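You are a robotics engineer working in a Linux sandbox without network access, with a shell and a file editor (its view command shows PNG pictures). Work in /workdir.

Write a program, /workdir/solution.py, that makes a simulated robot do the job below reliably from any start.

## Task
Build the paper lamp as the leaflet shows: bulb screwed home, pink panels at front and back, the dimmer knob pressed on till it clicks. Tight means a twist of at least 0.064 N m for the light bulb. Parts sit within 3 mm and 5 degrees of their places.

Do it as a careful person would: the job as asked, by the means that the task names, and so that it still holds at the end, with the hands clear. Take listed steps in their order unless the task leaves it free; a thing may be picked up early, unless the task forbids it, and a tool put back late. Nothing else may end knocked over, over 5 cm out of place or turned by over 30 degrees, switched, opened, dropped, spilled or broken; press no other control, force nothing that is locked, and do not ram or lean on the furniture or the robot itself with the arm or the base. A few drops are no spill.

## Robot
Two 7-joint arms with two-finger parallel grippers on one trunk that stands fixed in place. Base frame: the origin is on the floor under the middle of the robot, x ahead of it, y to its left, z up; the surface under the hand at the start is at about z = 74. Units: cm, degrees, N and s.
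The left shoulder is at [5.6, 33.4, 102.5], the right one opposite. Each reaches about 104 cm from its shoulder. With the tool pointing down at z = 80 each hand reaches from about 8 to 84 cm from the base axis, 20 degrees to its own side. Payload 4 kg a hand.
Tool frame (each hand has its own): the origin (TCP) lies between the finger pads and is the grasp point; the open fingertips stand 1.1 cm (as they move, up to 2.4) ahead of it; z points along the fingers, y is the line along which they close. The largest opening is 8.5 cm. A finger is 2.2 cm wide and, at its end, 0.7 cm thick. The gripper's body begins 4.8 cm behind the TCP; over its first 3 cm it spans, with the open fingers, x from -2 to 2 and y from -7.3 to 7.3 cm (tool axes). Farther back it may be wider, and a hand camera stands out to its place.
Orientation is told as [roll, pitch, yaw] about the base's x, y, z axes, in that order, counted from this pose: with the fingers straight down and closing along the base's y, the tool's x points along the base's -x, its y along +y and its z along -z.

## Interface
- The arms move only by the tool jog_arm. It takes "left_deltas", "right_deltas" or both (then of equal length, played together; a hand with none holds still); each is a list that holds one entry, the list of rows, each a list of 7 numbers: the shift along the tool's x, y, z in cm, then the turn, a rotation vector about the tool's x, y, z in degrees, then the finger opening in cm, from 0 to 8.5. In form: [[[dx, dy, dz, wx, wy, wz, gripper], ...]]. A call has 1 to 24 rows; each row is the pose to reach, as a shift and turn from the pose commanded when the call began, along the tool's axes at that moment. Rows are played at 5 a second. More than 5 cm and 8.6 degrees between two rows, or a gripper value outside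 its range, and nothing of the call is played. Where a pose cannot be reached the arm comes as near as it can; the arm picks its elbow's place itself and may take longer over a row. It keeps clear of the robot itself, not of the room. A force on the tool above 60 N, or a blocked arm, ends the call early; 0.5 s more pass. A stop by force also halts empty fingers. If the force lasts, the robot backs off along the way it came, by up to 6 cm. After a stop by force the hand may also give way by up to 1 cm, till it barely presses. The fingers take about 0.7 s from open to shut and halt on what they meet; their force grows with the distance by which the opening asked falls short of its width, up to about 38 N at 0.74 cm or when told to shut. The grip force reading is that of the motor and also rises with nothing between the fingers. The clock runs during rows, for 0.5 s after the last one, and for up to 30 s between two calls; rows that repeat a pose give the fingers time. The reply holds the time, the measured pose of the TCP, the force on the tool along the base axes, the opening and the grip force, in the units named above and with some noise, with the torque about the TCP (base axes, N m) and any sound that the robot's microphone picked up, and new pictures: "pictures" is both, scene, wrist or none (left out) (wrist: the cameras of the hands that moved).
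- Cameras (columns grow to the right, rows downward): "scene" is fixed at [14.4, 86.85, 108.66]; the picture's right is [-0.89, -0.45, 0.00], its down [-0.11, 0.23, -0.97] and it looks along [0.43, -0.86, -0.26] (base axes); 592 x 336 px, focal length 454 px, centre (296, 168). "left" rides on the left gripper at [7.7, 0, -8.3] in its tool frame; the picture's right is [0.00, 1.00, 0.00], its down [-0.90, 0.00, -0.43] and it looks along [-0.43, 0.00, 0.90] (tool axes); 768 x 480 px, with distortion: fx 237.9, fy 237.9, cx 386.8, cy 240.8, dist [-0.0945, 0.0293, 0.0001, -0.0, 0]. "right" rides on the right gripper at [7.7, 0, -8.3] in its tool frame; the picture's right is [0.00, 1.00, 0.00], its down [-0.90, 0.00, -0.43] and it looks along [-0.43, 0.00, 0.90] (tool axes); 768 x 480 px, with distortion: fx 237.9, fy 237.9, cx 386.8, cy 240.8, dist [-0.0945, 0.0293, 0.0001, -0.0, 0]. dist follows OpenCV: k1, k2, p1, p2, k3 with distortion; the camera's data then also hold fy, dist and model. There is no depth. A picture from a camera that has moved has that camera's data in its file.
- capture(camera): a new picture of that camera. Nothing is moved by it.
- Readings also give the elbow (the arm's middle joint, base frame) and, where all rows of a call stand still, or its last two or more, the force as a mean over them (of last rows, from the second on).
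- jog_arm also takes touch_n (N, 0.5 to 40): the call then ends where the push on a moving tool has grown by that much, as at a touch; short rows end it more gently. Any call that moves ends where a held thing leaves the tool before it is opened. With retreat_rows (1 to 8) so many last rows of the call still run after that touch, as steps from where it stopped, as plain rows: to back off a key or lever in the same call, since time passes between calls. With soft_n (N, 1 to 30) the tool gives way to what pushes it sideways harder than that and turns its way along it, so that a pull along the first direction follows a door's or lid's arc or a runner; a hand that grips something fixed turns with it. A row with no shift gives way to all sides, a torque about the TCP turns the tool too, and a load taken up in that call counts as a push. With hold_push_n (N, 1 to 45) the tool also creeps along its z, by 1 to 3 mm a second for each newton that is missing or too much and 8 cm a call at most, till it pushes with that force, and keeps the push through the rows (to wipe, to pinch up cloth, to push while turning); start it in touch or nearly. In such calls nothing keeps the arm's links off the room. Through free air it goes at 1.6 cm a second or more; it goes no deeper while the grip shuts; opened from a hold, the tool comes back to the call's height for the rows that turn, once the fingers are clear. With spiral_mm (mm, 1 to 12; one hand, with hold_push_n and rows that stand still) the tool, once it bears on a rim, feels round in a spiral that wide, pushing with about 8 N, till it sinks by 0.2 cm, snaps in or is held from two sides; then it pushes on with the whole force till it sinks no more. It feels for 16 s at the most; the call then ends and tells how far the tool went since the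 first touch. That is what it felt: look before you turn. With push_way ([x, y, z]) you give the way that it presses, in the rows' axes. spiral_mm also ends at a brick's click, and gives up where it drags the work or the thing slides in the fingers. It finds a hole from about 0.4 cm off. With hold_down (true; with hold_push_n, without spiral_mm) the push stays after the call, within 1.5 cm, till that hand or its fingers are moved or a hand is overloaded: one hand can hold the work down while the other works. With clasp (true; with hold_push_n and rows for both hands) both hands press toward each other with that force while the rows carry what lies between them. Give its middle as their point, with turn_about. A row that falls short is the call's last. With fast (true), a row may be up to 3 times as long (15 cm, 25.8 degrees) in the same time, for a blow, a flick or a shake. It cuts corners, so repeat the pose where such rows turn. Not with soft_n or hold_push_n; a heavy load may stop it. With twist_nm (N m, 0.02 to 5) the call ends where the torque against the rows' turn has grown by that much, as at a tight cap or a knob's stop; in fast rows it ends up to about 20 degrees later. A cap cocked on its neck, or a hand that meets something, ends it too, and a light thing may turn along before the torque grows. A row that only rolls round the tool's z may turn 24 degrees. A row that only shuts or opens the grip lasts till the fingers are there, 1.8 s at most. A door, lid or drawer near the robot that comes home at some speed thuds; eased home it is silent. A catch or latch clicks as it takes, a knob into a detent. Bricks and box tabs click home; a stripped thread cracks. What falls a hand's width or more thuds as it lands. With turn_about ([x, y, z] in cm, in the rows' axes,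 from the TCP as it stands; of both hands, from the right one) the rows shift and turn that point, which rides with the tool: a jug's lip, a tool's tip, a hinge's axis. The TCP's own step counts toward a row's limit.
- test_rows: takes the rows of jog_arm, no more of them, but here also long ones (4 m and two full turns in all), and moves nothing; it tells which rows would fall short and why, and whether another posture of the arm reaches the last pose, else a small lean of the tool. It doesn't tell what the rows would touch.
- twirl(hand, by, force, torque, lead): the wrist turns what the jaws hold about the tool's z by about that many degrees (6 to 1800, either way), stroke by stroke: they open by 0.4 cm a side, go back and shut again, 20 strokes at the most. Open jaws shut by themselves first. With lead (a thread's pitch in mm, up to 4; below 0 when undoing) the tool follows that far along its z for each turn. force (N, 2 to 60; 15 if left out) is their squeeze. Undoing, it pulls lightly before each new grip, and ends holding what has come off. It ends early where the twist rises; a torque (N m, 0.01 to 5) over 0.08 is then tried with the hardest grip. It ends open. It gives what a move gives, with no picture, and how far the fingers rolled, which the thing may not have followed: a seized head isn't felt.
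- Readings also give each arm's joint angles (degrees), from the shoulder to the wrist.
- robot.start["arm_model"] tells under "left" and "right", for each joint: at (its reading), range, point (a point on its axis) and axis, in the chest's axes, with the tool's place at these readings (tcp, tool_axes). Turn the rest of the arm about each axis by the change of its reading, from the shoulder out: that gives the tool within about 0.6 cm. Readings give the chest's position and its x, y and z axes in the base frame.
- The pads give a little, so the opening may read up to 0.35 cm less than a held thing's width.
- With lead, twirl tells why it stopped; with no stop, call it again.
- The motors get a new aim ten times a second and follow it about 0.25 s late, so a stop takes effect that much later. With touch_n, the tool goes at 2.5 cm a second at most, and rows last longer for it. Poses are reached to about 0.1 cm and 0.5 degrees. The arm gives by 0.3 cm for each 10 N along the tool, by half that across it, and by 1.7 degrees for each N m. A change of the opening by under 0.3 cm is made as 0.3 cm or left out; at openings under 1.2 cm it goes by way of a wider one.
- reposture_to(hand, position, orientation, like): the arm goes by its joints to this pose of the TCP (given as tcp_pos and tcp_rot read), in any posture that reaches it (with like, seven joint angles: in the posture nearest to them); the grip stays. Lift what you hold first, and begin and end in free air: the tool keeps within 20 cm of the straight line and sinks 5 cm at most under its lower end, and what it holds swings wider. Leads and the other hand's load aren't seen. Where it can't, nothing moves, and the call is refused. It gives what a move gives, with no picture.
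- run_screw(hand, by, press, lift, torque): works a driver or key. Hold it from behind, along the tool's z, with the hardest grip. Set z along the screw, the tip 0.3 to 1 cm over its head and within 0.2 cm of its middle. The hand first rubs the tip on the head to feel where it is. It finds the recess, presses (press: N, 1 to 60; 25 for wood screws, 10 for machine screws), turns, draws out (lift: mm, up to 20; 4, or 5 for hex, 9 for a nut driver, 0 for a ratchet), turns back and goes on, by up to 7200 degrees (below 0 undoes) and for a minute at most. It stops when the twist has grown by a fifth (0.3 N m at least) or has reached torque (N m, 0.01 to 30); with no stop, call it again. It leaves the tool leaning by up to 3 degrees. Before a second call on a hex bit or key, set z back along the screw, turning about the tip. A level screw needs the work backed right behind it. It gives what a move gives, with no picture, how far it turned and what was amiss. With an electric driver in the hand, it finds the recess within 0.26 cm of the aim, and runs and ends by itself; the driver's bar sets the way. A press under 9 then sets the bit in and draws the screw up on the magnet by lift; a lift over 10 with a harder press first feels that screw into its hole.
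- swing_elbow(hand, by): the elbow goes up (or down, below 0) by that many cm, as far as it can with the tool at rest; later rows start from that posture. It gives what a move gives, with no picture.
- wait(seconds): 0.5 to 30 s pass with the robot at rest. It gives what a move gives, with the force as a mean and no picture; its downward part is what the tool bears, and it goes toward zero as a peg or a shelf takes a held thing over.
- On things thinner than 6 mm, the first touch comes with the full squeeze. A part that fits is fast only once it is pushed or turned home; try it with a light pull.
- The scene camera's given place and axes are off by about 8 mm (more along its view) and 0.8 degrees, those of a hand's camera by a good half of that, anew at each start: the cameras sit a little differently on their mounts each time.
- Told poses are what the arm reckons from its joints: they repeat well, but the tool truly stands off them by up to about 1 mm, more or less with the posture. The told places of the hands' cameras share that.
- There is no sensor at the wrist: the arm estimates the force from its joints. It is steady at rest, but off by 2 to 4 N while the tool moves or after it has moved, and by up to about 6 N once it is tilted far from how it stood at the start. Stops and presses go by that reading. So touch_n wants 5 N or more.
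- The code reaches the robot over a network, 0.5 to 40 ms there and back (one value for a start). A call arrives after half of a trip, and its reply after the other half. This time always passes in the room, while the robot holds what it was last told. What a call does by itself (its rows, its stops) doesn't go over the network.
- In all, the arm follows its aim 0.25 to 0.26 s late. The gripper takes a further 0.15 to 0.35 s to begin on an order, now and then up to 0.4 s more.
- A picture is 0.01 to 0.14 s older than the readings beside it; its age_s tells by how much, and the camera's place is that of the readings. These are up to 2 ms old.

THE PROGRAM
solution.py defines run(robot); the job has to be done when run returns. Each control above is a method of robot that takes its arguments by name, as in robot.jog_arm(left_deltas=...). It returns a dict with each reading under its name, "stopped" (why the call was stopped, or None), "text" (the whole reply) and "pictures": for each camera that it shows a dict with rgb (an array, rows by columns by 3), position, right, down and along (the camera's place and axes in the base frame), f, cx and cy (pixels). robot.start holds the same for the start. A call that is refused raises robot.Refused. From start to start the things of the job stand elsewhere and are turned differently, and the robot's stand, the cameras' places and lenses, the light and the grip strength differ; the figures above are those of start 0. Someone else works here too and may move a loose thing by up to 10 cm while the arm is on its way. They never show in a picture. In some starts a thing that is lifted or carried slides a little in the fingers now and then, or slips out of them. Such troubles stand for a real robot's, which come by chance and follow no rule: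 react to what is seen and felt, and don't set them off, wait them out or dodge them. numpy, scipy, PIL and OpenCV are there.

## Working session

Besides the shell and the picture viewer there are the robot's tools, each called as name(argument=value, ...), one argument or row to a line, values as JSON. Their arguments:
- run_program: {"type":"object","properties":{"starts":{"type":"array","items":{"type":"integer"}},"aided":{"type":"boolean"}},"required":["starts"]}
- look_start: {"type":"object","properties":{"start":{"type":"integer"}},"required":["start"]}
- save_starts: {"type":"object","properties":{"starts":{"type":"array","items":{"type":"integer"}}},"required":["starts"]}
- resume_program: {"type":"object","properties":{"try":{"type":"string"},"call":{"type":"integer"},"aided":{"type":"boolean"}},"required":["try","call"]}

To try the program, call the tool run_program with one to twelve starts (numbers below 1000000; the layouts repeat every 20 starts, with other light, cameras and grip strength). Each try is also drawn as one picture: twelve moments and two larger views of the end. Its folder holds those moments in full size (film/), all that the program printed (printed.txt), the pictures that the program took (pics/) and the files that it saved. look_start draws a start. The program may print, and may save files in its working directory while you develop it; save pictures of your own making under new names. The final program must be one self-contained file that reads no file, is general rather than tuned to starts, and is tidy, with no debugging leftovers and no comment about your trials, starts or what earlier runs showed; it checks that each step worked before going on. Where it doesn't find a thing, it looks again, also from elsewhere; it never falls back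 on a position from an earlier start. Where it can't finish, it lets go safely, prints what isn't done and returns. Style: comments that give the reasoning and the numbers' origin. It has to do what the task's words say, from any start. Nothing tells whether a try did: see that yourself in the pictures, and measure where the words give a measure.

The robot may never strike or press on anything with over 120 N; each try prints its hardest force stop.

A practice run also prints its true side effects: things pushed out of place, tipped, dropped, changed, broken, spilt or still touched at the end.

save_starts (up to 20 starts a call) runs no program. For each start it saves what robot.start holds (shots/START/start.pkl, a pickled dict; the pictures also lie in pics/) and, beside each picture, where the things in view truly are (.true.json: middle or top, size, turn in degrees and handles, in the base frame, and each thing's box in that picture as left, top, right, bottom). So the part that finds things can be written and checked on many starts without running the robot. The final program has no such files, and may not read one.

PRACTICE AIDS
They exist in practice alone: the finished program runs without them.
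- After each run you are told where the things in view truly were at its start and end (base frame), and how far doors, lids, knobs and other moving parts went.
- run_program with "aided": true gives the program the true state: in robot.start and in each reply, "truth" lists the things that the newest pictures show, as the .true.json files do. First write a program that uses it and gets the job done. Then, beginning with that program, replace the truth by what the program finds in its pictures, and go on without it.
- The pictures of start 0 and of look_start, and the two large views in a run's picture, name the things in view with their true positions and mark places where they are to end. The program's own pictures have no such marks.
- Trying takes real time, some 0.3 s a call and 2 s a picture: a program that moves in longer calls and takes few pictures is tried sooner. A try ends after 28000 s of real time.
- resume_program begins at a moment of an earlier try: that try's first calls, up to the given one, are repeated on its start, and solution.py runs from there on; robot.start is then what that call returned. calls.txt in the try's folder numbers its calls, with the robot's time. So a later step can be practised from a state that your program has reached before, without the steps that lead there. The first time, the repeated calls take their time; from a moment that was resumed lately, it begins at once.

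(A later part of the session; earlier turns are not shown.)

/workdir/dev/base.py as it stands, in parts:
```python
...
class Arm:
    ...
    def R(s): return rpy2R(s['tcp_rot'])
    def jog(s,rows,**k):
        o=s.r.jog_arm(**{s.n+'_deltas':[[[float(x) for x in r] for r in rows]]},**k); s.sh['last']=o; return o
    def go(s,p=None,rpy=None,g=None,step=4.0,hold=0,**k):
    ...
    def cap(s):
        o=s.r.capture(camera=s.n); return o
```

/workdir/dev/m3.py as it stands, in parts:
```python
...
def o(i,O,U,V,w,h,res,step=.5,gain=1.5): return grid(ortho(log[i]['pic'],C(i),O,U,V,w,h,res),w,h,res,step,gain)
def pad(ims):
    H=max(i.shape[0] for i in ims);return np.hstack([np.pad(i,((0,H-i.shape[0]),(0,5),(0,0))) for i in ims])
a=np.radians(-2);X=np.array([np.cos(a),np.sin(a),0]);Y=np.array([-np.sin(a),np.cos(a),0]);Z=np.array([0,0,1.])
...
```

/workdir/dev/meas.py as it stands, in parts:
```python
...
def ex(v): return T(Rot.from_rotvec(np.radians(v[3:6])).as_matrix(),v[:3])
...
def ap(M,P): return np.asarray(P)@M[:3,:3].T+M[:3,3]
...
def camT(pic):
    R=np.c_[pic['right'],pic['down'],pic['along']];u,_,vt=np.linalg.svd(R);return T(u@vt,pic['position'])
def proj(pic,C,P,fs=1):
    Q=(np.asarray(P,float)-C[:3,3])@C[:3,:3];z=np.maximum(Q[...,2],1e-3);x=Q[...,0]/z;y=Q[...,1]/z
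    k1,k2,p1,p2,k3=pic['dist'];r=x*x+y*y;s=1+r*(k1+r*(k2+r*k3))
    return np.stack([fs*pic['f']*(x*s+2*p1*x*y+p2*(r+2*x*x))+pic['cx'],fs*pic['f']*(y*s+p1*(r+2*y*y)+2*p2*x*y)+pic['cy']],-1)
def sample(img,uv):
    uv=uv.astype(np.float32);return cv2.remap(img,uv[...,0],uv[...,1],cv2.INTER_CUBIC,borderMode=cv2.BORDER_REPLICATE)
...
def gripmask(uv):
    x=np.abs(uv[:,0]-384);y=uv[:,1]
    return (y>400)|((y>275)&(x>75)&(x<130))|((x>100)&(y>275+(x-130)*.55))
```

run_program(
  starts=[0],
  aided=true,
)

```text
start 0: the program ran to its end; ended at 106 s after 60 calls; force stops 0; side effects: none; picture: runs/004_start0/film.png
truly, at the start (base frame, cm): grooved post middle [70.1, 30.5, 83.2], turned -92.0 degrees; grooved post middle [69.9, 25.3, 83.2], turned -92.0 degrees; grooved post middle [69.7, 20.1, 83.2], turned -92.0 degrees; grooved post middle [69.5, 14.9, 83.2], turned -92.0 degrees; pink lamp panel middle [64.8, -29.5, 81.5], turned -7.0 degrees; white lamp panel middle [64.2, -34.5, 81.5], turned -7.0 degrees; pink lamp panel middle [63.6, -39.0, 81.5], turned -7.0 degrees; white lamp panel middle [62.9, -44.0, 81.5], turned -7.0 degrees; top frame middle [44.3, 16.4, 74.6], turned 113.0 degrees; lamp lid middle [45.6, 38.5, 75.6], turned -13.0 degrees; light bulb middle [57.0, 11.5, 75.4], turned -174.0 degrees; dimmer knob middle [61.0, -22.2, 74.8], turned -132.0 degrees; lamp plinth middle [55.9, -5.0, 76.2], turned -90.0 degrees; post holder middle [69.7, 20.0, 75.1], turned -92.0 degrees
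truly, at the end (base frame, cm): grooved post middle [70.0, 30.6, 83.2], turned -92.0 degrees; grooved post middle [69.8, 25.3, 83.2], turned -92.0 degrees; grooved post middle [69.7, 20.1, 83.2], turned -90.0 degrees; grooved post middle [69.5, 14.9, 83.2], turned -92.0 degrees; pink lamp panel middle [64.9, -29.7, 81.6], turned -7.0 degrees; white lamp panel middle [64.1, -34.8, 81.5], turned -7.0 degrees; pink lamp panel middle [63.5, -39.5, 81.5], turned -7.0 degrees; white lamp panel middle [62.9, -44.5, 81.5], turned -7.0 degrees; top frame middle [44.3, 16.4, 74.6], turned 113.0 degrees; lamp lid middle [45.6, 38.3, 75.6], turned -9.0 degrees; light bulb middle [57.0, 11.5, 75.4], turned -174.0 degrees; dimmer knob middle [61.0, -22.2, 74.8], turned -132.0 degrees; lamp plinth middle [55.9, -5.0, 76.2], turned -90.0 degrees; panel holder middle [63.8, -37.0, 75.3], turned -97.0 degrees; post holder middle [69.7, 20.0, 75.1], turned -92.0 degrees; lamp leaflet middle [90.2, -0.5, 87.3], turned -95.0 degrees
0.39 33.2 F [-1.8 -0.8 -0.8] None []
  shot 3 panel lifted
show [ 54.93 -12.06 108.  ] [  0.  -15.1   0. ] q [  -3.8   28.6  -52.2   75.6 -146.6  -76.   -47.9] g 0.39 34.4 F [-1.3 -0.4 -0.2] None []
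  shot 4 panel show
look [54.95 -0.02 96.01] [ -0.5 -55.  -89.5] q [ -28.4   79.   -94.1   92.2 -130.9  -45.5   36.8] g 8.53 0.0 F [-0.6  0.2  0.8] None []
  shot 5 panel side
show [ 55.06 -11.98 107.97] [  0.  -15.5  90.1] q [ -17.7   46.8  -80.3   65.  -143.5  -88.8   41.8] g 0.39 33.6 F [-1.5  0.  -0.7] None []
  shot 6 panel edge
show [ 54.99 -10.   108.03] [  0.2 -14.7  89.8] q [ -14.    46.8  -78.9   63.2 -142.9  -89.5   40. ] g 0.39 33.9 F [-0.9 -0.4 -0.7] None []
  shot 7 panel edge
back [ 45.05  25.02 103.95] [-0.2 -0.1 -0.1] q [ -35.1   27.4  -70.3   91.3 -154.1  -79.7  -37.7] g 8.53 0.0 F [ 0.3 -1.2  0.8] None []
put [ 64.91 -29.62  87.22] [ -0.2 -15.1  -6.9] q [ -19.1   45.3  -42.2   87.6 -133.9  -49.2  -46. ] g 0.39 33.9 F [-0.5 -0.3  4.4] None []
grip [ 64.89 -29.61  87.22] [ -0.3 -15.2  -6.9] q [ -19.    45.2  -42.2   87.7 -133.9  -49.   -46.1] g 2.47 0.1 F [-0.6  0.   0.1] None []
above [65.95 25.38 97.9 ] [ -0.1 -19.7  -1.7] q [ -22.3   41.4  -56.6   81.2 -132.7  -59.9  -39.1] g 3.77 0.1 F [-0.4 -0.6  0.4] None []
  shot 8 post at
grip [70.01 25.41 87.97] [  0.  -19.9  -1.7] q [ -18.1   51.5  -50.4   80.9 -124.2  -51.4  -43.7] g 2.0 37.8 F [-0.6 -0.5 -0.4] None []
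  shot 9 post gripped
post show [ 55.02   7.95 106.01] [  0.1 -19.9  -0.1] q [  -0.7   31.4  -57.5   79.6 -136.5  -72.4  -59.6] g 2.0 38.1 F [-0.5 -0.4 -0.5] None []
  shot 10 post lifted
look [54.96 -0.05 95.95] [ -0.1 -55.   90.1] q [ -28.7   77.1  -91.6   92.4 -134.4  -43.4   39.6] g 8.53 0.0 F [-2.5 -0.4 -0.9] None []
  shot 11 post side
put [69.89 25.25 87.98] [  0.2 -20.1  -1.8] q [ -17.9   51.2  -50.2   81.3 -123.9  -51.2  -44.3] g 2.0 37.5 F [-0.4 -1.4 -1.2] None []
grip [69.89 25.25 87.99] [  0.2 -20.1  -1.7] q [ -17.9   51.2  -50.2   81.3 -123.9  -51.2  -44.3] g 3.77 0.0 F [-0.3 -1.3 -0.8] None []
  shot 12 lid at
grip [45.77 38.53 77.57] [  0.1  -0.3 -13.1] q [ -41.9   50.2  -52.3  114.  -122.6  -46.2  -31.6] g 2.16 37.5 F [ 0.8 -1.8  7.8] None []
  shot 13 lid lifted
look [50.02  0.07 95.98] [  0.3 -55.   89.7] q [ -31.4   74.5  -91.1  102.4 -131.8  -37.2   32.7] g 8.53 0.1 F [-2.4 -1.4  0.6] None []
  shot 14 lid side
  shot 15 lid under
grip [45.54 38.31 77.5 ] [ -0.1   0.  -13. ] q [ -45.4   55.2  -60.3  114.  -116.7  -52.9  -36.9] g 4.97 0.0 F [-0.8 -0.8  0.5] None []
```

```bash
cd /workdir; head -12 runs/004_start0/printed.txt | cut -c1-900; python3 -c "
import pickle,cv2,numpy as np
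log=pickle.load(open('runs/004_start0/log.pkl','rb'))
def m(ns,f):
    ims=[log[n]['pic']['rgb'][::-1,::-1,::-1] for n in ns]
    cv2.imwrite(f,np.vstack([np.hstack(ims[i:i+2]) for i in range(0,len(ims),2)]))
m([4,5,7,10,11,13,14,15],'tmp/a.png')
"
```

```text
repost [ 44.98 -22.03 103.99] [-0.2 -0.1  0.1] q [ -24.7   23.6  -58.9   90.1 -159.3  -78.1  -36.3] g 8.53 0.0 F [ 0.4 -1.3  0.6] None []
repost [ 45.03  25.   104.  ] [ 0.1 -0.3 -0.2] q [ -34.9   27.2  -70.3   91.3 -153.8  -79.8  -37.9] g 8.53 0.1 F [ 0.  -1.1 -0.8] None []
{'stopped': None, 'text': 'right hand would fall short: row 3 (row 3: joint 4 at its end (1 is at the shoulder); short by 33.9 cm and 0.0 degrees; no clear posture reaches the last pose from here)', 'right hand would fall short': 'row 3 (row 3: joint 4 at its end (1 is at the shoulder); short by 33.9 cm and 0.0 degrees; no clear posture reaches the last pose from here)', 'truth': [{'name': 'grooved post', 'centre': [70.1, 30.5, 83.2], 'size': [2.0, 2.0, 17.2], 'yaw': -92.0, 'tilt': 0, 'foot_top_z': [74.6, 91.8]}, {'name': 'grooved post', 'centre': [69.9, 25.3, 83.2], 'size': [2.0, 2.0, 17.2], 'yaw': -92.0, 'tilt': 0, 'foot_top_z': [74.6, 91.8]}, {'name': 'grooved post', 'centre': [69.7, 20.1, 83.2], 'size': [2.0, 2.0, 17.2], 'yaw': -92.0, 'tilt': 0, 'foot_top_z': [74.6, 91.8]}, {'name': 'grooved post', 'centre': [69.5, 14.9, 83.2], 'size': [2.0, 2.0, 17.2], 'yaw': -92.0, 'tilt': 0, 'foot
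above [ 63.98 -29.78  95.95] [  0.2 -14.7  -7.2] q [ -22.    39.1  -47.4   81.9 -141.1  -59.9  -39.2] g 2.52 0.0 F [-0.7 -1.1  1.5] None []
  shot 0 panel above
at [ 64.81 -29.68  86.98] [  0.2 -14.9  -7.1] q [ -19.2   45.3  -41.9   87.7 -134.7  -48.7  -45.4] g 2.52 0.0 F [-0.1 -1.2  0.9] None []
  shot 1 panel at
grip [ 64.76 -29.6   86.96] [  0.2 -15.   -7.2] q [ -19.    45.2  -41.7   87.9 -134.5  -48.4  -45.8] g 0.39 33.8 F [-1.5  0.6  1.3] None []
  shot 2 panel gripped
lifted [ 64.79 -29.78 105.09] [ -0.1 -15.1  -7.1] q [ -20.7   36.   -49.4   69.  -145.1  -73.5  -33.2] g 0.39 33.2 F [-1.8 -0.8 -0.8] None []
  shot 3 panel lifted
show [ 54.93 -12.06 108.  ] [  0.  -15.1   0. ] q [  -3.8   28.6  -52.2   75.6 -146.6  -76.   -47.9] g 0.39 34.4 F [-1.3 -0.4 -0.2] None []
```

View /workdir/tmp/a.png

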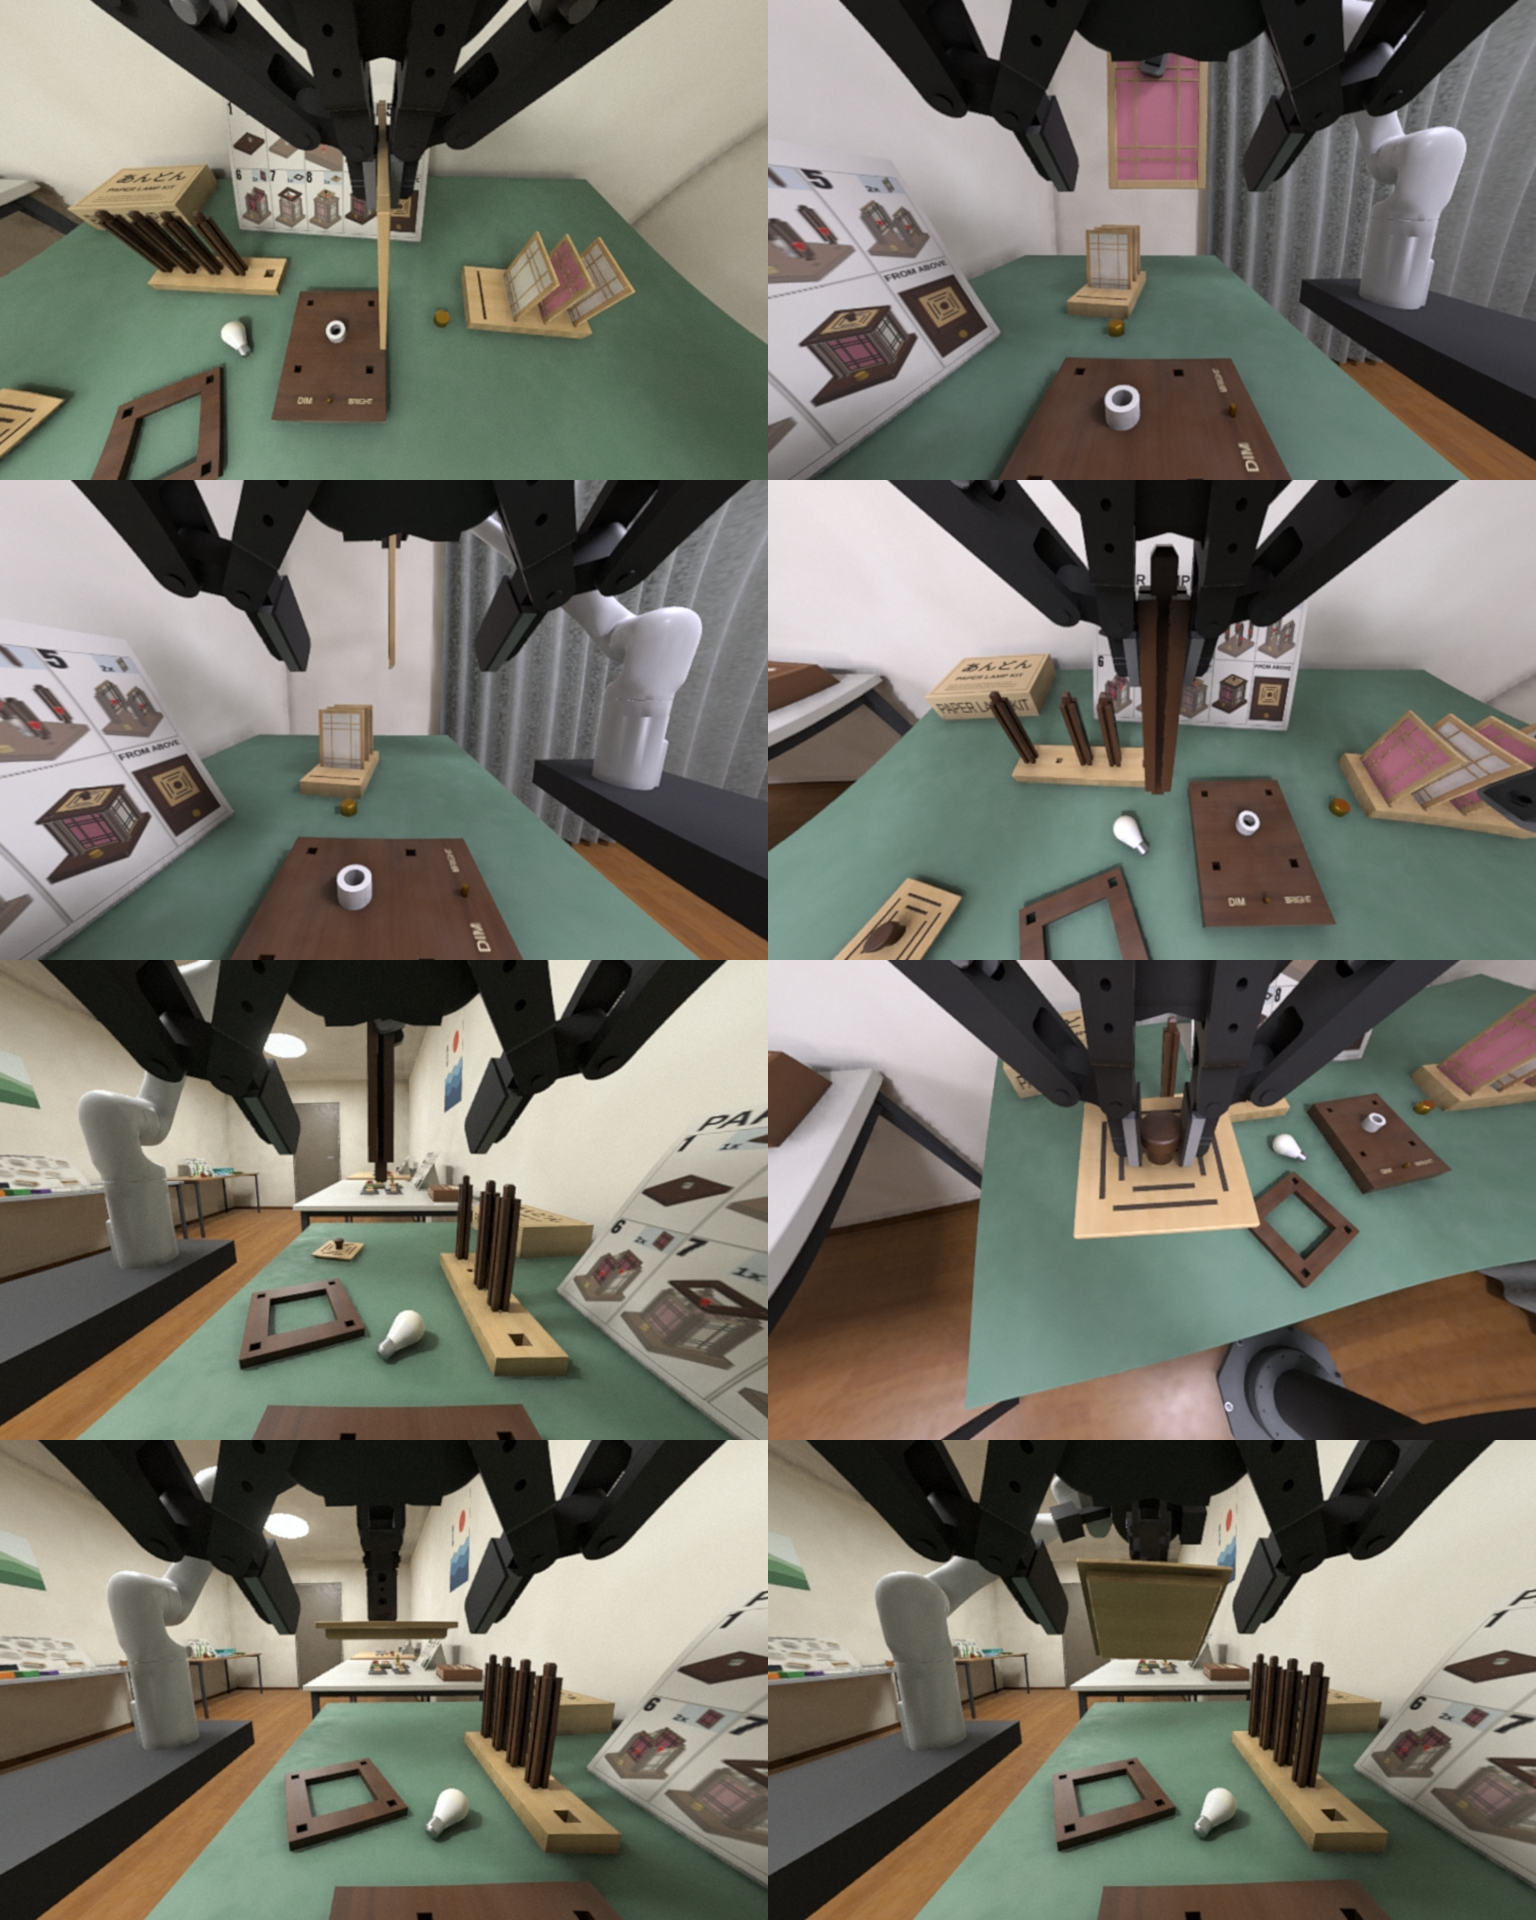

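```bash
cd /workdir/dev; cat > m4.py <<'EOF'
from m3 import *
import m3
l3=m3.log
m3.log=log=pickle.load(open('../runs/004_start0/log.pkl','rb'))
Z=np.array([0,0,1.]);X=np.array([1.,0,0]);Y=np.array([0,1.,0])
r1=pad([o(5,[55-4.2,-12,95.8],-X,-Z,4,4,.01,gain=1),o(7,[55,-10+4.65,95.8],-X,-Z,4,4,.01,gain=1),o(11,[55,8,93.5],X,-Z,4,4,.01,gain=2),o(14,[50+3.5,8-4.5,95],X,-Z,4,4,.01,gain=1.5)])
m3.log=l3
# bulb from above and knob
im=o(28,[57,11.5,75.5],-Y,-X,9,9,.0225,gain=1)
r2=pad([im,o(29,[57,11.5,75.5],-Y,-X,9,9,.0225,gain=1),o(13,[55.9-7.2,-5.03,77.2],-Y,-Z,3,3,.0075,gain=1.5),o(17,[61,-22.2,75.7],-Y,-X,4,4,.01,gain=1)])
W=min(r1.shape[1],r2.shape[1])
cv2.imwrite('../tmp/a.png',np.vstack([r1[:,:W],r2[:,:W]]))
EOF
python3 m4.py
```

```text
(no output)
```

View /workdir/tmp/a.png

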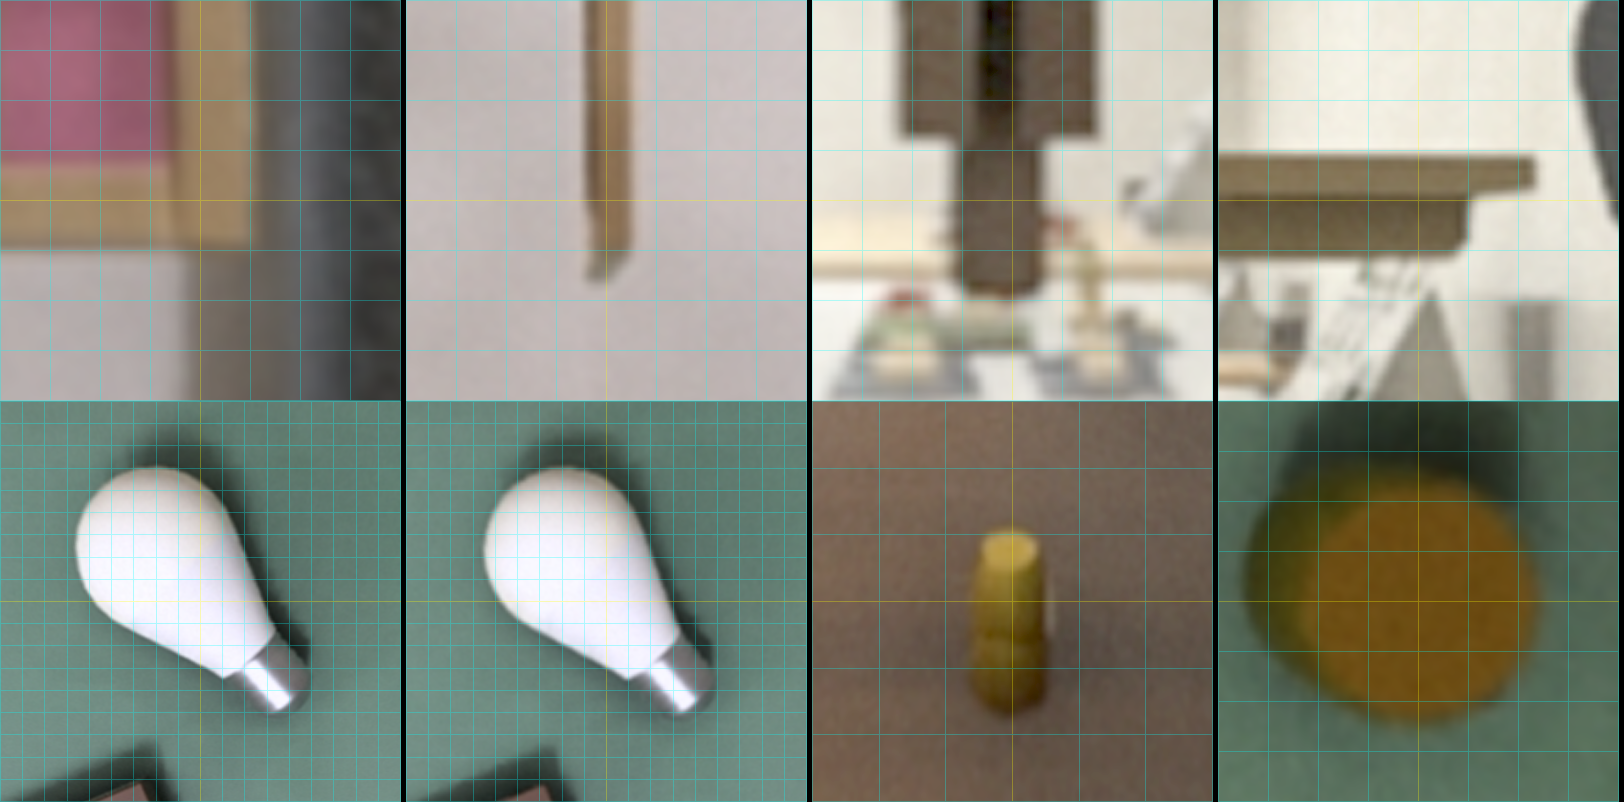

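```bash
cd /workdir; cat >> dev/base.py <<'EOF'
np.set_printoptions(precision=2,suppress=True,linewidth=200)
def setup(robot):
    global sh,L,Rr,log,ROB
    ROB=robot;sh={'last':robot.start};L=Arm(robot,'left',sh);Rr=Arm(robot,'right',sh);log=[]
def st(a,tag): print(tag,a.p,a['tcp_rot'],'q',a['joint angles'].round().astype(int),'g',a['opening'],a['grip_force'],'F',a['force'],'T',a['wrist_torque'],sh['last']['stopped'],[l for l in sh['last']['text'].split('\n') if not l.startswith(('left_','right_','chest','time_s','left j','right j'))])
def shot(a,tag=''):
    c=a.cap()
    log.append(dict(tag=tag,arm=a.n,p=a.p,rot=a['tcp_rot'],q=a['joint angles'],g=a['opening'],pic=c['pictures'][a.n],truth=c.get('truth'),state={k:v for k,v in sh['last'].items() if k!='pictures'}))
    print('  shot',len(log)-1,tag); pickle.dump(log,open('log.pkl','wb'))
def grip(a,g): a.g=g; a.jog([[0]*6+[g]]*2); st(a,'grip')
def tr(name): print('   truth',[(t['centre'],t['yaw'],t['tilt']) for t in sh['last'].get('truth',[]) if name in t['name']])
def flip():
    for a,p,like in((Rr,[45,-22,104],[-20,33,-55,88,-150,-78,-38]),(L,[45,25,104],[-37,39,-66,83,-145,-80,-30])):
        sh['last']=ROB.reposture_to(hand=a.n,position=p,orientation=[0,0,0],like=like)
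def fine(a,p,rpy=None):
    for i in range(4):
        a.go(p,rpy)
        if np.linalg.norm(a.p-p)<.05: break
EOF
cat > dev/ex4.py <<'EOF'
def run(robot):
    setup(robot);flip()
    # noise structure
    for k in range(2):
        Rr.jog([[3,2,4,0,0,0,8.5]]);print(Rr.p,Rr['tcp_rot'],end=' ');Rr.jog([[-3,-2,-4,0,0,0,8.5]]);print(Rr.p,Rr['tcp_rot'])
    for k in range(10): Rr.jog([[0,0,.2,0,0,0,8.5]]);print(Rr.p,Rr['tcp_rot'],end=';')
    print()
    # hand geometry
    L.go([50,12,92],[0,0,0]);Rr.go([50,-8,102],[0,-60,90]);shot(Rr,'hand side');L.go([50,12,92],[0,0,-90]);shot(Rr,'hand front');L.go(g=2);shot(Rr,'hand front');L.go([50,12,92],[0,0,0]);shot(Rr,'hand side')
    Rr.go([45,-22,104],[0,0,0])
    L.go([55,12,100],[0,0,-141.5],g=5.5);st(L,'above')
    L.go([58.15,12.5,84]);L.go([58.15,12.5,76.45]);st(L,'at');shot(L,'bulb at');grip(L,3.2);shot(L,'bulb gripped')
    L.go([56,10,92]);shot(L,'bulb lifted');tr('bulb')
    L.go([56,0,92],[0,40,-180]);st(L,'mid')
    L.go([57.9,-5,90],[0,78,-200]);st(L,'tilted')
    # globe centre is 0.7 ahead of the TCP
    c=np.array([57.9,-5.03,84.0]);p=c-.7*L.R[:,2];fine(L,p,[0,78,-200]);st(L,'over socket');shot(L,'over');tr('bulb')
    Rr.go([58,-14,86],[0,-30,90]);shot(Rr,'over');
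    L.go(p-[0,0,3],touch_n=5);st(L,'down');tr('bulb');shot(Rr,'down')
    grip(L,5.5);tr('bulb');L.go(L.p-L.R[:,2]*6);shot(Rr,'released');tr('bulb')
    L.go([45,15,100],[0,0,-90]);L.go([45,25,104],[0,0,0])
    Rr.go([57.9,-5.03,90],[0,0,0],g=5.5);fine(Rr,np.array([57.9,-5.03,82.5]),[0,0,0]);shot(Rr,'on bulb')
EOF
cat dev/base.py dev/ex4.py > solution.py
```

```text
(no output)
```

run_program(
  starts=[0],
  aided=true,
)

```text
start 0: the program crashed; ended at 25 s after 3 calls; force stops 0; side effects: none; picture: runs/005_start0/film.png
truly, at the start (base frame, cm): grooved post middle [70.1, 30.5, 83.2], turned -92.0 degrees; grooved post middle [69.9, 25.3, 83.2], turned -92.0 degrees; grooved post middle [69.7, 20.1, 83.2], turned -92.0 degrees; grooved post middle [69.5, 14.9, 83.2], turned -92.0 degrees; pink lamp panel middle [64.8, -29.5, 81.5], turned -7.0 degrees; white lamp panel middle [64.2, -34.5, 81.5], turned -7.0 degrees; pink lamp panel middle [63.6, -39.0, 81.5], turned -7.0 degrees; white lamp panel middle [62.9, -44.0, 81.5], turned -7.0 degrees; top frame middle [44.3, 16.4, 74.6], turned 113.0 degrees; lamp lid middle [45.6, 38.5, 75.6], turned -13.0 degrees; light bulb middle [57.0, 11.5, 75.4], turned -174.0 degrees; dimmer knob middle [61.0, -22.2, 74.8], turned -132.0 degrees; lamp plinth middle [55.9, -5.0, 76.2], turned -90.0 degrees; post holder middle [69.7, 20.0, 75.1], turned -92.0 degrees
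truly, at the end (base frame, cm): grooved post middle [70.1, 30.5, 83.2], turned -92.0 degrees; grooved post middle [69.9, 25.3, 83.2], turned -92.0 degrees; grooved post middle [69.7, 20.1, 83.2], turned -92.0 degrees; grooved post middle [69.5, 14.9, 83.2], turned -92.0 degrees; pink lamp panel middle [64.8, -29.5, 81.5], turned -7.0 degrees; white lamp panel middle [64.2, -34.5, 81.5], turned -7.0 degrees; pink lamp panel middle [63.6, -39.0, 81.5], turned -7.0 degrees; white lamp panel middle [62.9, -44.0, 81.5], turned -7.0 degrees; top frame middle [44.3, 16.4, 74.6], turned 113.0 degrees; lamp lid middle [45.6, 38.5, 75.6], turned -13.0 degrees; light bulb middle [57.0, 11.5, 75.4], turned -174.0 degrees; dimmer knob middle [61.0, -22.2, 74.8], turned -132.0 degrees; lamp plinth middle [55.9, -5.0, 76.2], turned -90.0 degrees; panel holder middle [63.9, -36.8, 75.3], turned -97.0 degrees; post holder middle [69.7, 20.0, 75.1], turned -92.0 degrees
Traceback (most recent call last):
  File "solution.py", line 51, in run
    Rr.jog([[3,2,4,0,0,0,8.5]]);print(Rr.p,Rr['tcp_rot'],end=' ');Rr.jog([[-3,-2,-4,0,0,0,8.5]]);print(Rr.p,Rr['tcp_rot'])
    ~~~~~~^^^^^^^^^^^^^^^^^^^^^
  File "solution.py", line 15, in jog
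    o=s.r.jog_arm(**{s.n+'_deltas':[[[float(x) for x in r] for r in rows]]},**k); s.sh['last']=o; return o
Refused: row 1 steps farther than a row can; nothing moved
```

```bash
cd /workdir; sed -i 's/\[\[3,2,4,/[[3,2,3,/; s/\[\[-3,-2,-4,/[[-3,-2,-3,/' dev/ex4.py; cat dev/base.py dev/ex4.py > solution.py
```

```text
(no output)
```

run_program(
  starts=[0],
  aided=true,
)

```text
start 0: the program ran to its end; ended at 89 s after 55 calls; force stops 0; side effects: none; picture: runs/006_start0/film.png
truly, at the start (base frame, cm): grooved post middle [70.1, 30.5, 83.2], turned -92.0 degrees; grooved post middle [69.9, 25.3, 83.2], turned -92.0 degrees; grooved post middle [69.7, 20.1, 83.2], turned -92.0 degrees; grooved post middle [69.5, 14.9, 83.2], turned -92.0 degrees; pink lamp panel middle [64.8, -29.5, 81.5], turned -7.0 degrees; white lamp panel middle [64.2, -34.5, 81.5], turned -7.0 degrees; pink lamp panel middle [63.6, -39.0, 81.5], turned -7.0 degrees; white lamp panel middle [62.9, -44.0, 81.5], turned -7.0 degrees; top frame middle [44.3, 16.4, 74.6], turned 113.0 degrees; lamp lid middle [45.6, 38.5, 75.6], turned -13.0 degrees; light bulb middle [57.0, 11.5, 75.4], turned -174.0 degrees; dimmer knob middle [61.0, -22.2, 74.8], turned -132.0 degrees; lamp plinth middle [55.9, -5.0, 76.2], turned -90.0 degrees; post holder middle [69.7, 20.0, 75.1], turned -92.0 degrees
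truly, at the end (base frame, cm): grooved post middle [70.1, 30.5, 83.2], turned -92.0 degrees; grooved post middle [69.9, 25.3, 83.2], turned -92.0 degrees; grooved post middle [69.7, 20.1, 83.2], turned -92.0 degrees; grooved post middle [69.5, 14.9, 83.2], turned -92.0 degrees; pink lamp panel middle [64.8, -29.5, 81.5], turned -7.0 degrees; white lamp panel middle [64.2, -34.5, 81.5], turned -7.0 degrees; pink lamp panel middle [63.6, -39.0, 81.5], turned -7.0 degrees; white lamp panel middle [62.9, -44.0, 81.5], turned -7.0 degrees; top frame middle [44.3, 16.4, 74.6], turned 113.0 degrees; lamp lid middle [45.6, 38.5, 75.6], turned -13.0 degrees; light bulb middle [55.1, 8.9, 75.4], turned 160.0 degrees; dimmer knob middle [61.0, -22.2, 74.8], turned -132.0 degrees; lamp plinth middle [55.9, -5.0, 76.2], turned -90.0 degrees; post holder middle [69.7, 20.0, 75.1], turned -92.0 degrees; lamp leaflet middle [90.2, -0.5, 87.3], turned -95.0 degrees; panel holder middle [63.9, -36.8, 75.3], turned -97.0 degrees
[ 41.96 -20.02 100.98] [-0.4 -0.1  0.1] [ 44.95 -22.01 104.06] [0.2 0.1 0.1]
[ 41.99 -20.11 100.97] [-0.1  0.   0.1] [ 44.97 -21.97 104.03] [0.2 0.1 0.2]
[ 44.98 -21.95 103.77] [0.  0.1 0.2];[ 45.   -22.06 103.6 ] [0.  0.1 0.2];[ 44.95 -21.96 103.42] [0.  0.1 0.2];[ 44.95 -21.95 103.19] [0.  0.1 0.2];[ 44.96 -21.96 102.98] [0.  0.1 0.2];[ 44.98 -21.97 102.78] [0.  0.1 0.2];[ 45.   -22.08 102.55] [0.  0.1 0.1];[ 44.98 -22.01 102.43] [0.  0.1 0.2];[ 44.98 -22.01 102.18] [0.  0.1 0.2];[ 44.96 -22.   101.97] [0.  0.1 0.2];
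  shot 0 hand side
  shot 1 hand front
  shot 2 hand front
  shot 3 hand side
above [54.97 11.99 99.96] [   0.3    0.1 -141.6] q [  -9   57  -87   69 -122  -98   80] g 5.51 0.0 F [ 0.3 -0.6 -0.5] T [0.04 0.03 0.02] None []
at [58.1  12.47 76.43] [   0.2    0.  -141.5] q [ -10   76  -76   80 -106  -78   75] g 5.51 0.1 F [ 0.3 -1.3  0.1] T [0.24 0.03 0.07] None []
  shot 4 bulb at
grip [58.2  12.54 76.53] [   0.2    0.  -141.5] q [ -10   76  -76   80 -106  -79   75] g 3.41 18.1 F [ 0.3 -0.7 -0.2] T [0.12 0.06 0.05] None []
  shot 5 bulb gripped
  shot 6 bulb lifted
   truth [([54.9, 9.0, 90.8], -176.0, 78)]
mid [56.   -0.02 92.  ] [ -0.2  39.9 179.9] q [  8  57 -73 101 -81 -80  71] g 3.41 17.9 F [-0.7 -1.   0.4] T [ 0.09 -0.21  0.07] None []
tilted [57.88 -5.08 90.07] [  0.2  78.1 159.9] q [ 16  69 -49 121 -22 -94  42] g 3.41 17.8 F [-1.2 -1.2 -0.3] T [ 0.06 -0.34  0.2 ] None []
over socket [57.27 -4.8  84.14] [  0.   78.  159.9] q [ 18  77 -44 120 -16 -99  39] g 3.41 18.3 F [-1.7  0.   1.8] T [0.07 0.01 0.04] None []
  shot 7 over
   truth [([57.9, -5.2, 82.3], 152.0, 4)]
  shot 8 over
down [57.28 -4.8  83.38] [  0.   78.3 159.8] q [  18   78  -44  119  -15 -100   38] g 3.41 18.2 F [-1.4  0.6  2.8] T [ 0.01 -0.06  0.  ] stopped in row 1 (left hand): the force on the tool changed by as much as was asked; the commanded pose now lies on the row's line, as far along as the tool got ["stopped in row 1 (left hand): the force on the tool changed by as much as was asked; the commanded pose now lies on the row's line, as far along as the tool got"]
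   truth [([57.9, -5.2, 81.6], 151.0, 4)]
  shot 9 down
grip [57.28 -4.8  83.38] [ -1.6  77.9 158.3] q [ 18  77 -44 119 -16 -99  39] g 5.49 0.1 F [-1.4  0.4  1.7] T [ 0.05 -0.17 -0.03] None []
   truth [([51.9, -3.7, 79.1], 49.0, 122)]
  shot 10 released
   truth [([50.5, 2.6, 77.9], 19.0, 70)]
  shot 11 on bulb
```

```bash
cd /workdir; cat > dev/mont.py <<'EOF'
import pickle,cv2,numpy as np,sys,glob
run=sorted(glob.glob('/workdir/runs/%03d_*'%int(sys.argv[1])))[0]
log=pickle.load(open(run+'/log.pkl','rb'))
ims=[log[int(n)]['pic']['rgb'][::-1,::-1,::-1] for n in sys.argv[2:]]
if len(ims)%2: ims.append(ims[0]*0)
cv2.imwrite('/workdir/tmp/a.png',np.vstack([np.hstack(ims[i:i+2]) for i in range(0,len(ims),2)]))
EOF
python3 dev/mont.py 6 0 1 6 7 8 9
```

```text
(no output)
```

View /workdir/tmp/a.png

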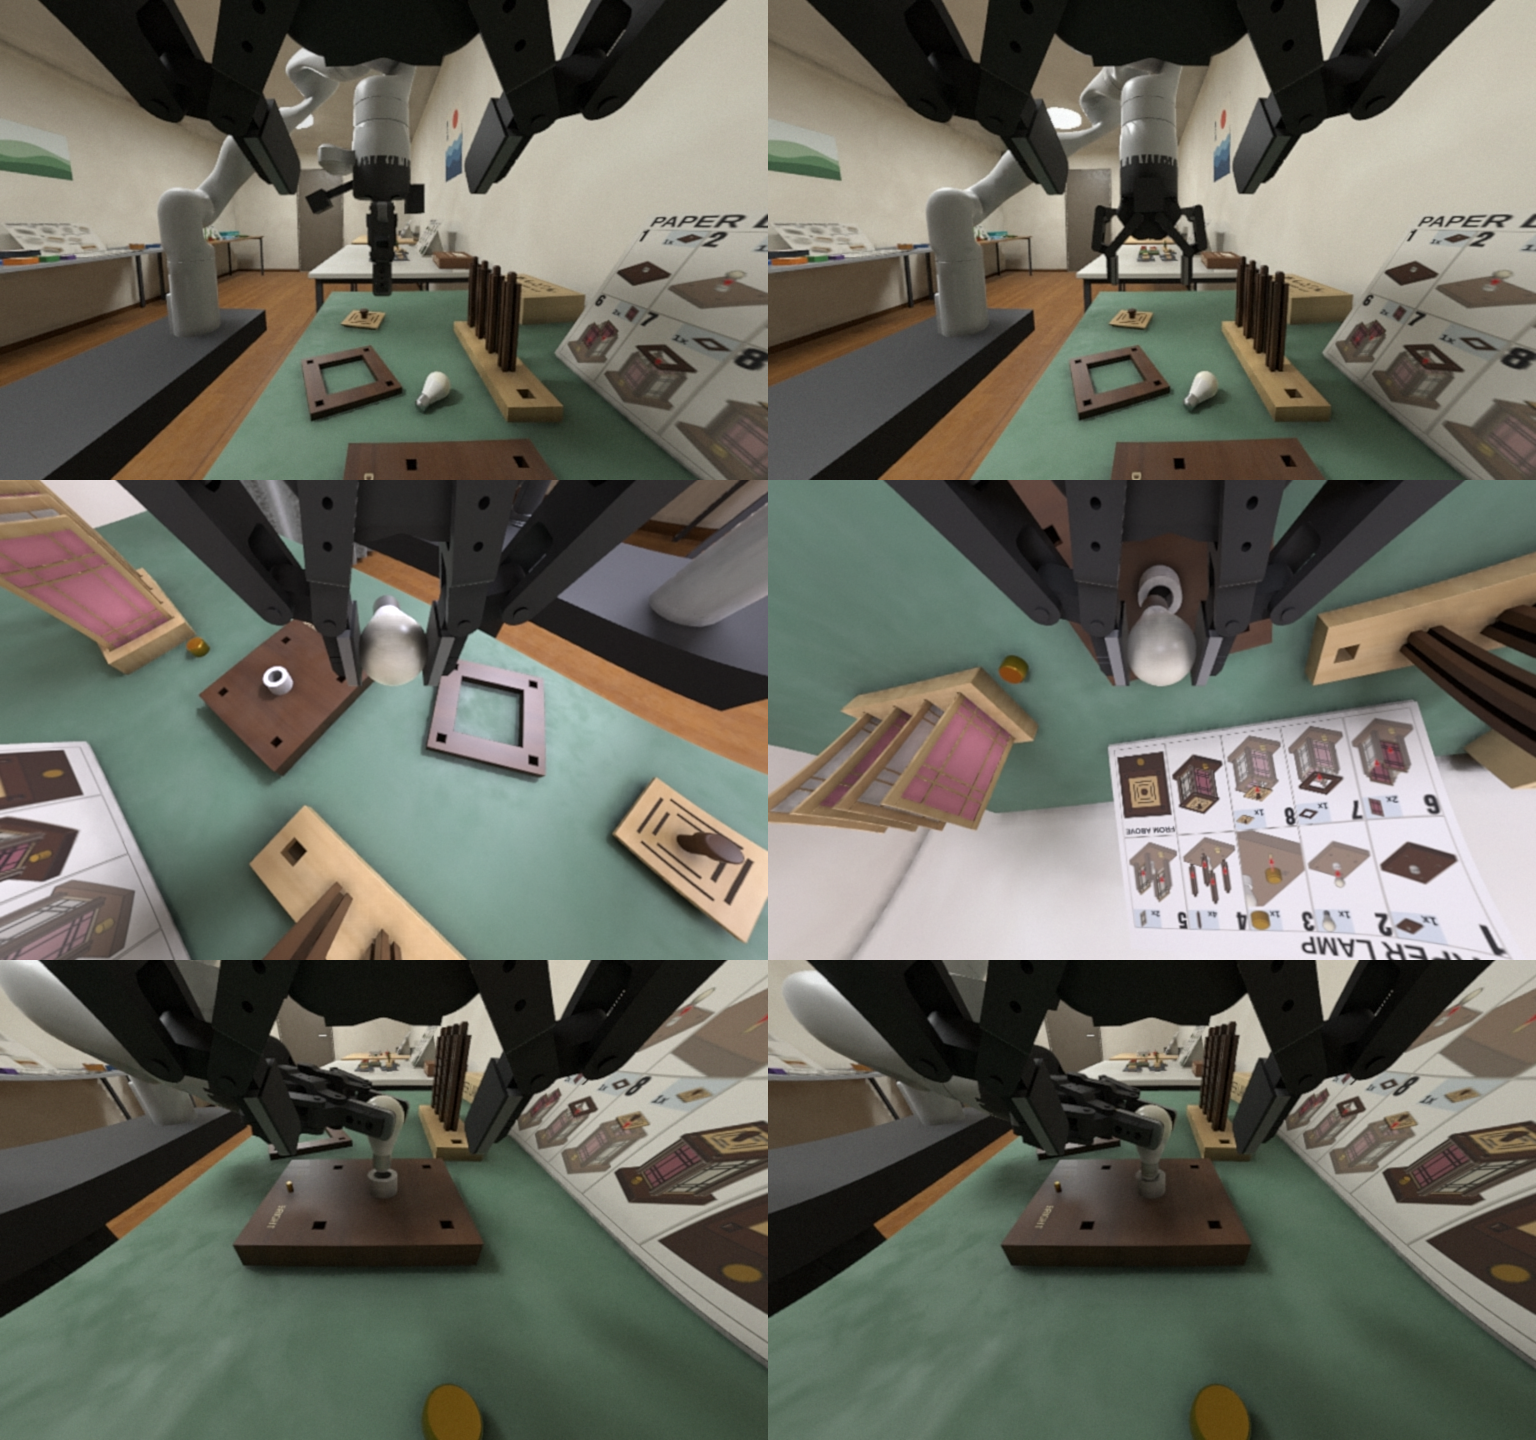

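```bash
cd /workdir/dev; cat > c1.py <<'EOF'
from meas import *
import json
S={}
tabs=[]
for s in range(20):
    d=pickle.load(open(f'../shots/{s}/start.pkl','rb'))
    for c in['left','right']:
        pic=d['pictures'][c];C=camT(pic);im=cv2.GaussianBlur(pic['rgb'].astype(np.float32),(0,0),1)+4
        g=(im[...,1]>1.12*im[...,0])&(im[...,1]>1.0*im[...,2])&(im[...,1]>60)
        t=np.median(im[g],0);tabs.append(np.r_[t,g.mean()])
        Lg=np.log(im/t);F=np.dstack([Lg[...,0]-Lg[...,1],Lg[...,2]-Lg[...,1],Lg[...,1]]).astype(np.float32)
        def add(k,P):
            uv=proj(pic,C,np.array(P,float));ok=~gripmask(uv)&(uv[:,0]>5)&(uv[:,0]<760)&(uv[:,1]>5)&(uv[:,1]<300)
            if ok.any(): S.setdefault(k,[]).append(sample(F,uv[ok][None])[0])
        S.setdefault('table',[]).append(F[g][::500]);S.setdefault('grip',[]).append(F[440:470:5,200:560:40].reshape(-1,3))
        for th in json.load(open(f'../shots/{s}/pics/000_{c}.true.json'))['things']:
            M=ex(np.r_[th['centre'],0,0,th['yaw']]);n=th['name']
            if n=='lamp plinth': add(n,ap(M,[[x,y,.4] for x in(-3.5,3.5) for y in(-4,-1,2,5,7.5)]))
            if n=='top frame': add(n,ap(M,[[5.3,0,.6],[-5.3,0,.6],[0,5.3,.6],[0,-5.3,.6]]))
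            if n=='lamp lid': add(n,ap(M,[[3.2,3.2,-.6],[-3.2,3.2,-.6],[3.2,-3.2,-.6],[-3.2,-3.2,-.6]]))
            if n=='post holder': add(n,ap(M,[[x,-2.3,1.1] for x in(-8,-4,0,4,8)]))
            if n=='light bulb': add(n,[th['centre']])
            if n=='dimmer knob': add(n,[np.array(th['centre'])+[0,0,.4]])
            if n=='grooved post' and c=='left': add(n,ap(M,[[0,0,-4],[0,0,0]]))
            if n=='pink lamp panel' and th['centre'][1]>-27 and c=='right': add(n,ap(M,[[0,0,-2],[1,0,1]]))
for k,v in S.items():
    v=np.vstack(v);print(k.ljust(16),len(v),*[np.percentile(v[:,i],[3,15,50,85,97]).round(2) for i in range(3)])
t=np.array(tabs);print(t.min(0),t.max(0),np.log(t[:,0]/t[:,1]).round(2),np.log(t[:,2]/t[:,1]).round(2))
ims=[cv2.resize(cv2.imread(f'../shots/{s}/pics/000_{c}.png')[::-1,::-1],None,fx=.5,fy=.5,interpolation=cv2.INTER_AREA) for s,c in zip(range(20),['left','right']*10)]
cv2.imwrite('../tmp/a.png',np.vstack([np.hstack(ims[i:i+4]) for i in range(0,20,4)]))
EOF
python3 c1.py
```

```text
table            11522 [-0.02 -0.01  0.01  0.02  0.05] [-0.04 -0.02  0.    0.02  0.04] [-0.36 -0.21  0.    0.16  0.25]
grip             2160 [0.21 0.22 0.24 0.26 0.31] [0.01 0.08 0.12 0.15 0.17] [-1.89 -1.35 -1.1  -0.32  0.46]
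top frame        157 [0.36 0.45 0.5  0.52 0.54] [-0.08 -0.06 -0.03  0.01  0.06] [-0.72 -0.61 -0.5  -0.38 -0.26]
lamp lid         143 [0.27 0.36 0.38 0.4  0.41] [-0.2  -0.18 -0.14 -0.11 -0.07] [-0.08  0.08  0.24  0.36  0.45]
light bulb       35 [0.21 0.22 0.24 0.25 0.26] [0.04 0.09 0.14 0.17 0.18] [0.07 0.34 0.56 0.66 0.72]
dimmer knob      34 [0.29 0.42 0.51 0.52 0.53] [-1.18 -1.11 -1.01 -0.86 -0.32] [-0.66 -0.44 -0.34 -0.21  0.  ]
lamp plinth      393 [0.47 0.5  0.53 0.56 0.58] [-0.15 -0.13 -0.09 -0.05 -0.  ] [-0.8  -0.71 -0.64 -0.54 -0.44]
post holder      176 [0.37 0.38 0.39 0.4  0.41] [-0.2  -0.19 -0.17 -0.15 -0.14] [-0.03  0.1   0.21  0.3   0.35]
grooved post     89 [0.44 0.49 0.55 0.59 0.64] [-0.36 -0.27 -0.22 -0.17 -0.14] [-1.31 -1.2  -0.99 -0.75 -0.69]
pink lamp panel  27 [0.54 0.6  0.64 0.65 0.65] [0.03 0.12 0.22 0.25 0.26] [-0.23 -0.17 -0.07  0.01  0.05]
[ 82.971 106.445  89.724   0.255] [130.625 159.567 133.384   0.497] [-0.21 -0.22 -0.21 -0.21 -0.21 -0.2  -0.24 -0.2  -0.18 -0.2  -0.32 -0.23 -0.23 -0.26 -0.24 -0.24 -0.24 -0.21 -0.2  -0.22 -0.27 -0.22 -0.22 -0.25 -0.25 -0.2  -0.21 -0.24 -0.24 -0.26 -0.24 -0.19 -0.24
 -0.25 -0.22 -0.16 -0.24 -0.26 -0.21 -0.24] [-0.09 -0.19 -0.19 -0.2  -0.19 -0.18 -0.18 -0.21 -0.25 -0.22 -0.11 -0.18 -0.19 -0.17 -0.17 -0.19 -0.17 -0.17 -0.19 -0.19 -0.15 -0.17 -0.2  -0.19 -0.17 -0.21 -0.2  -0.19 -0.17 -0.18 -0.18 -0.23 -0.18
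 -0.17 -0.22 -0.25 -0.18 -0.16 -0.21 -0.19]
```

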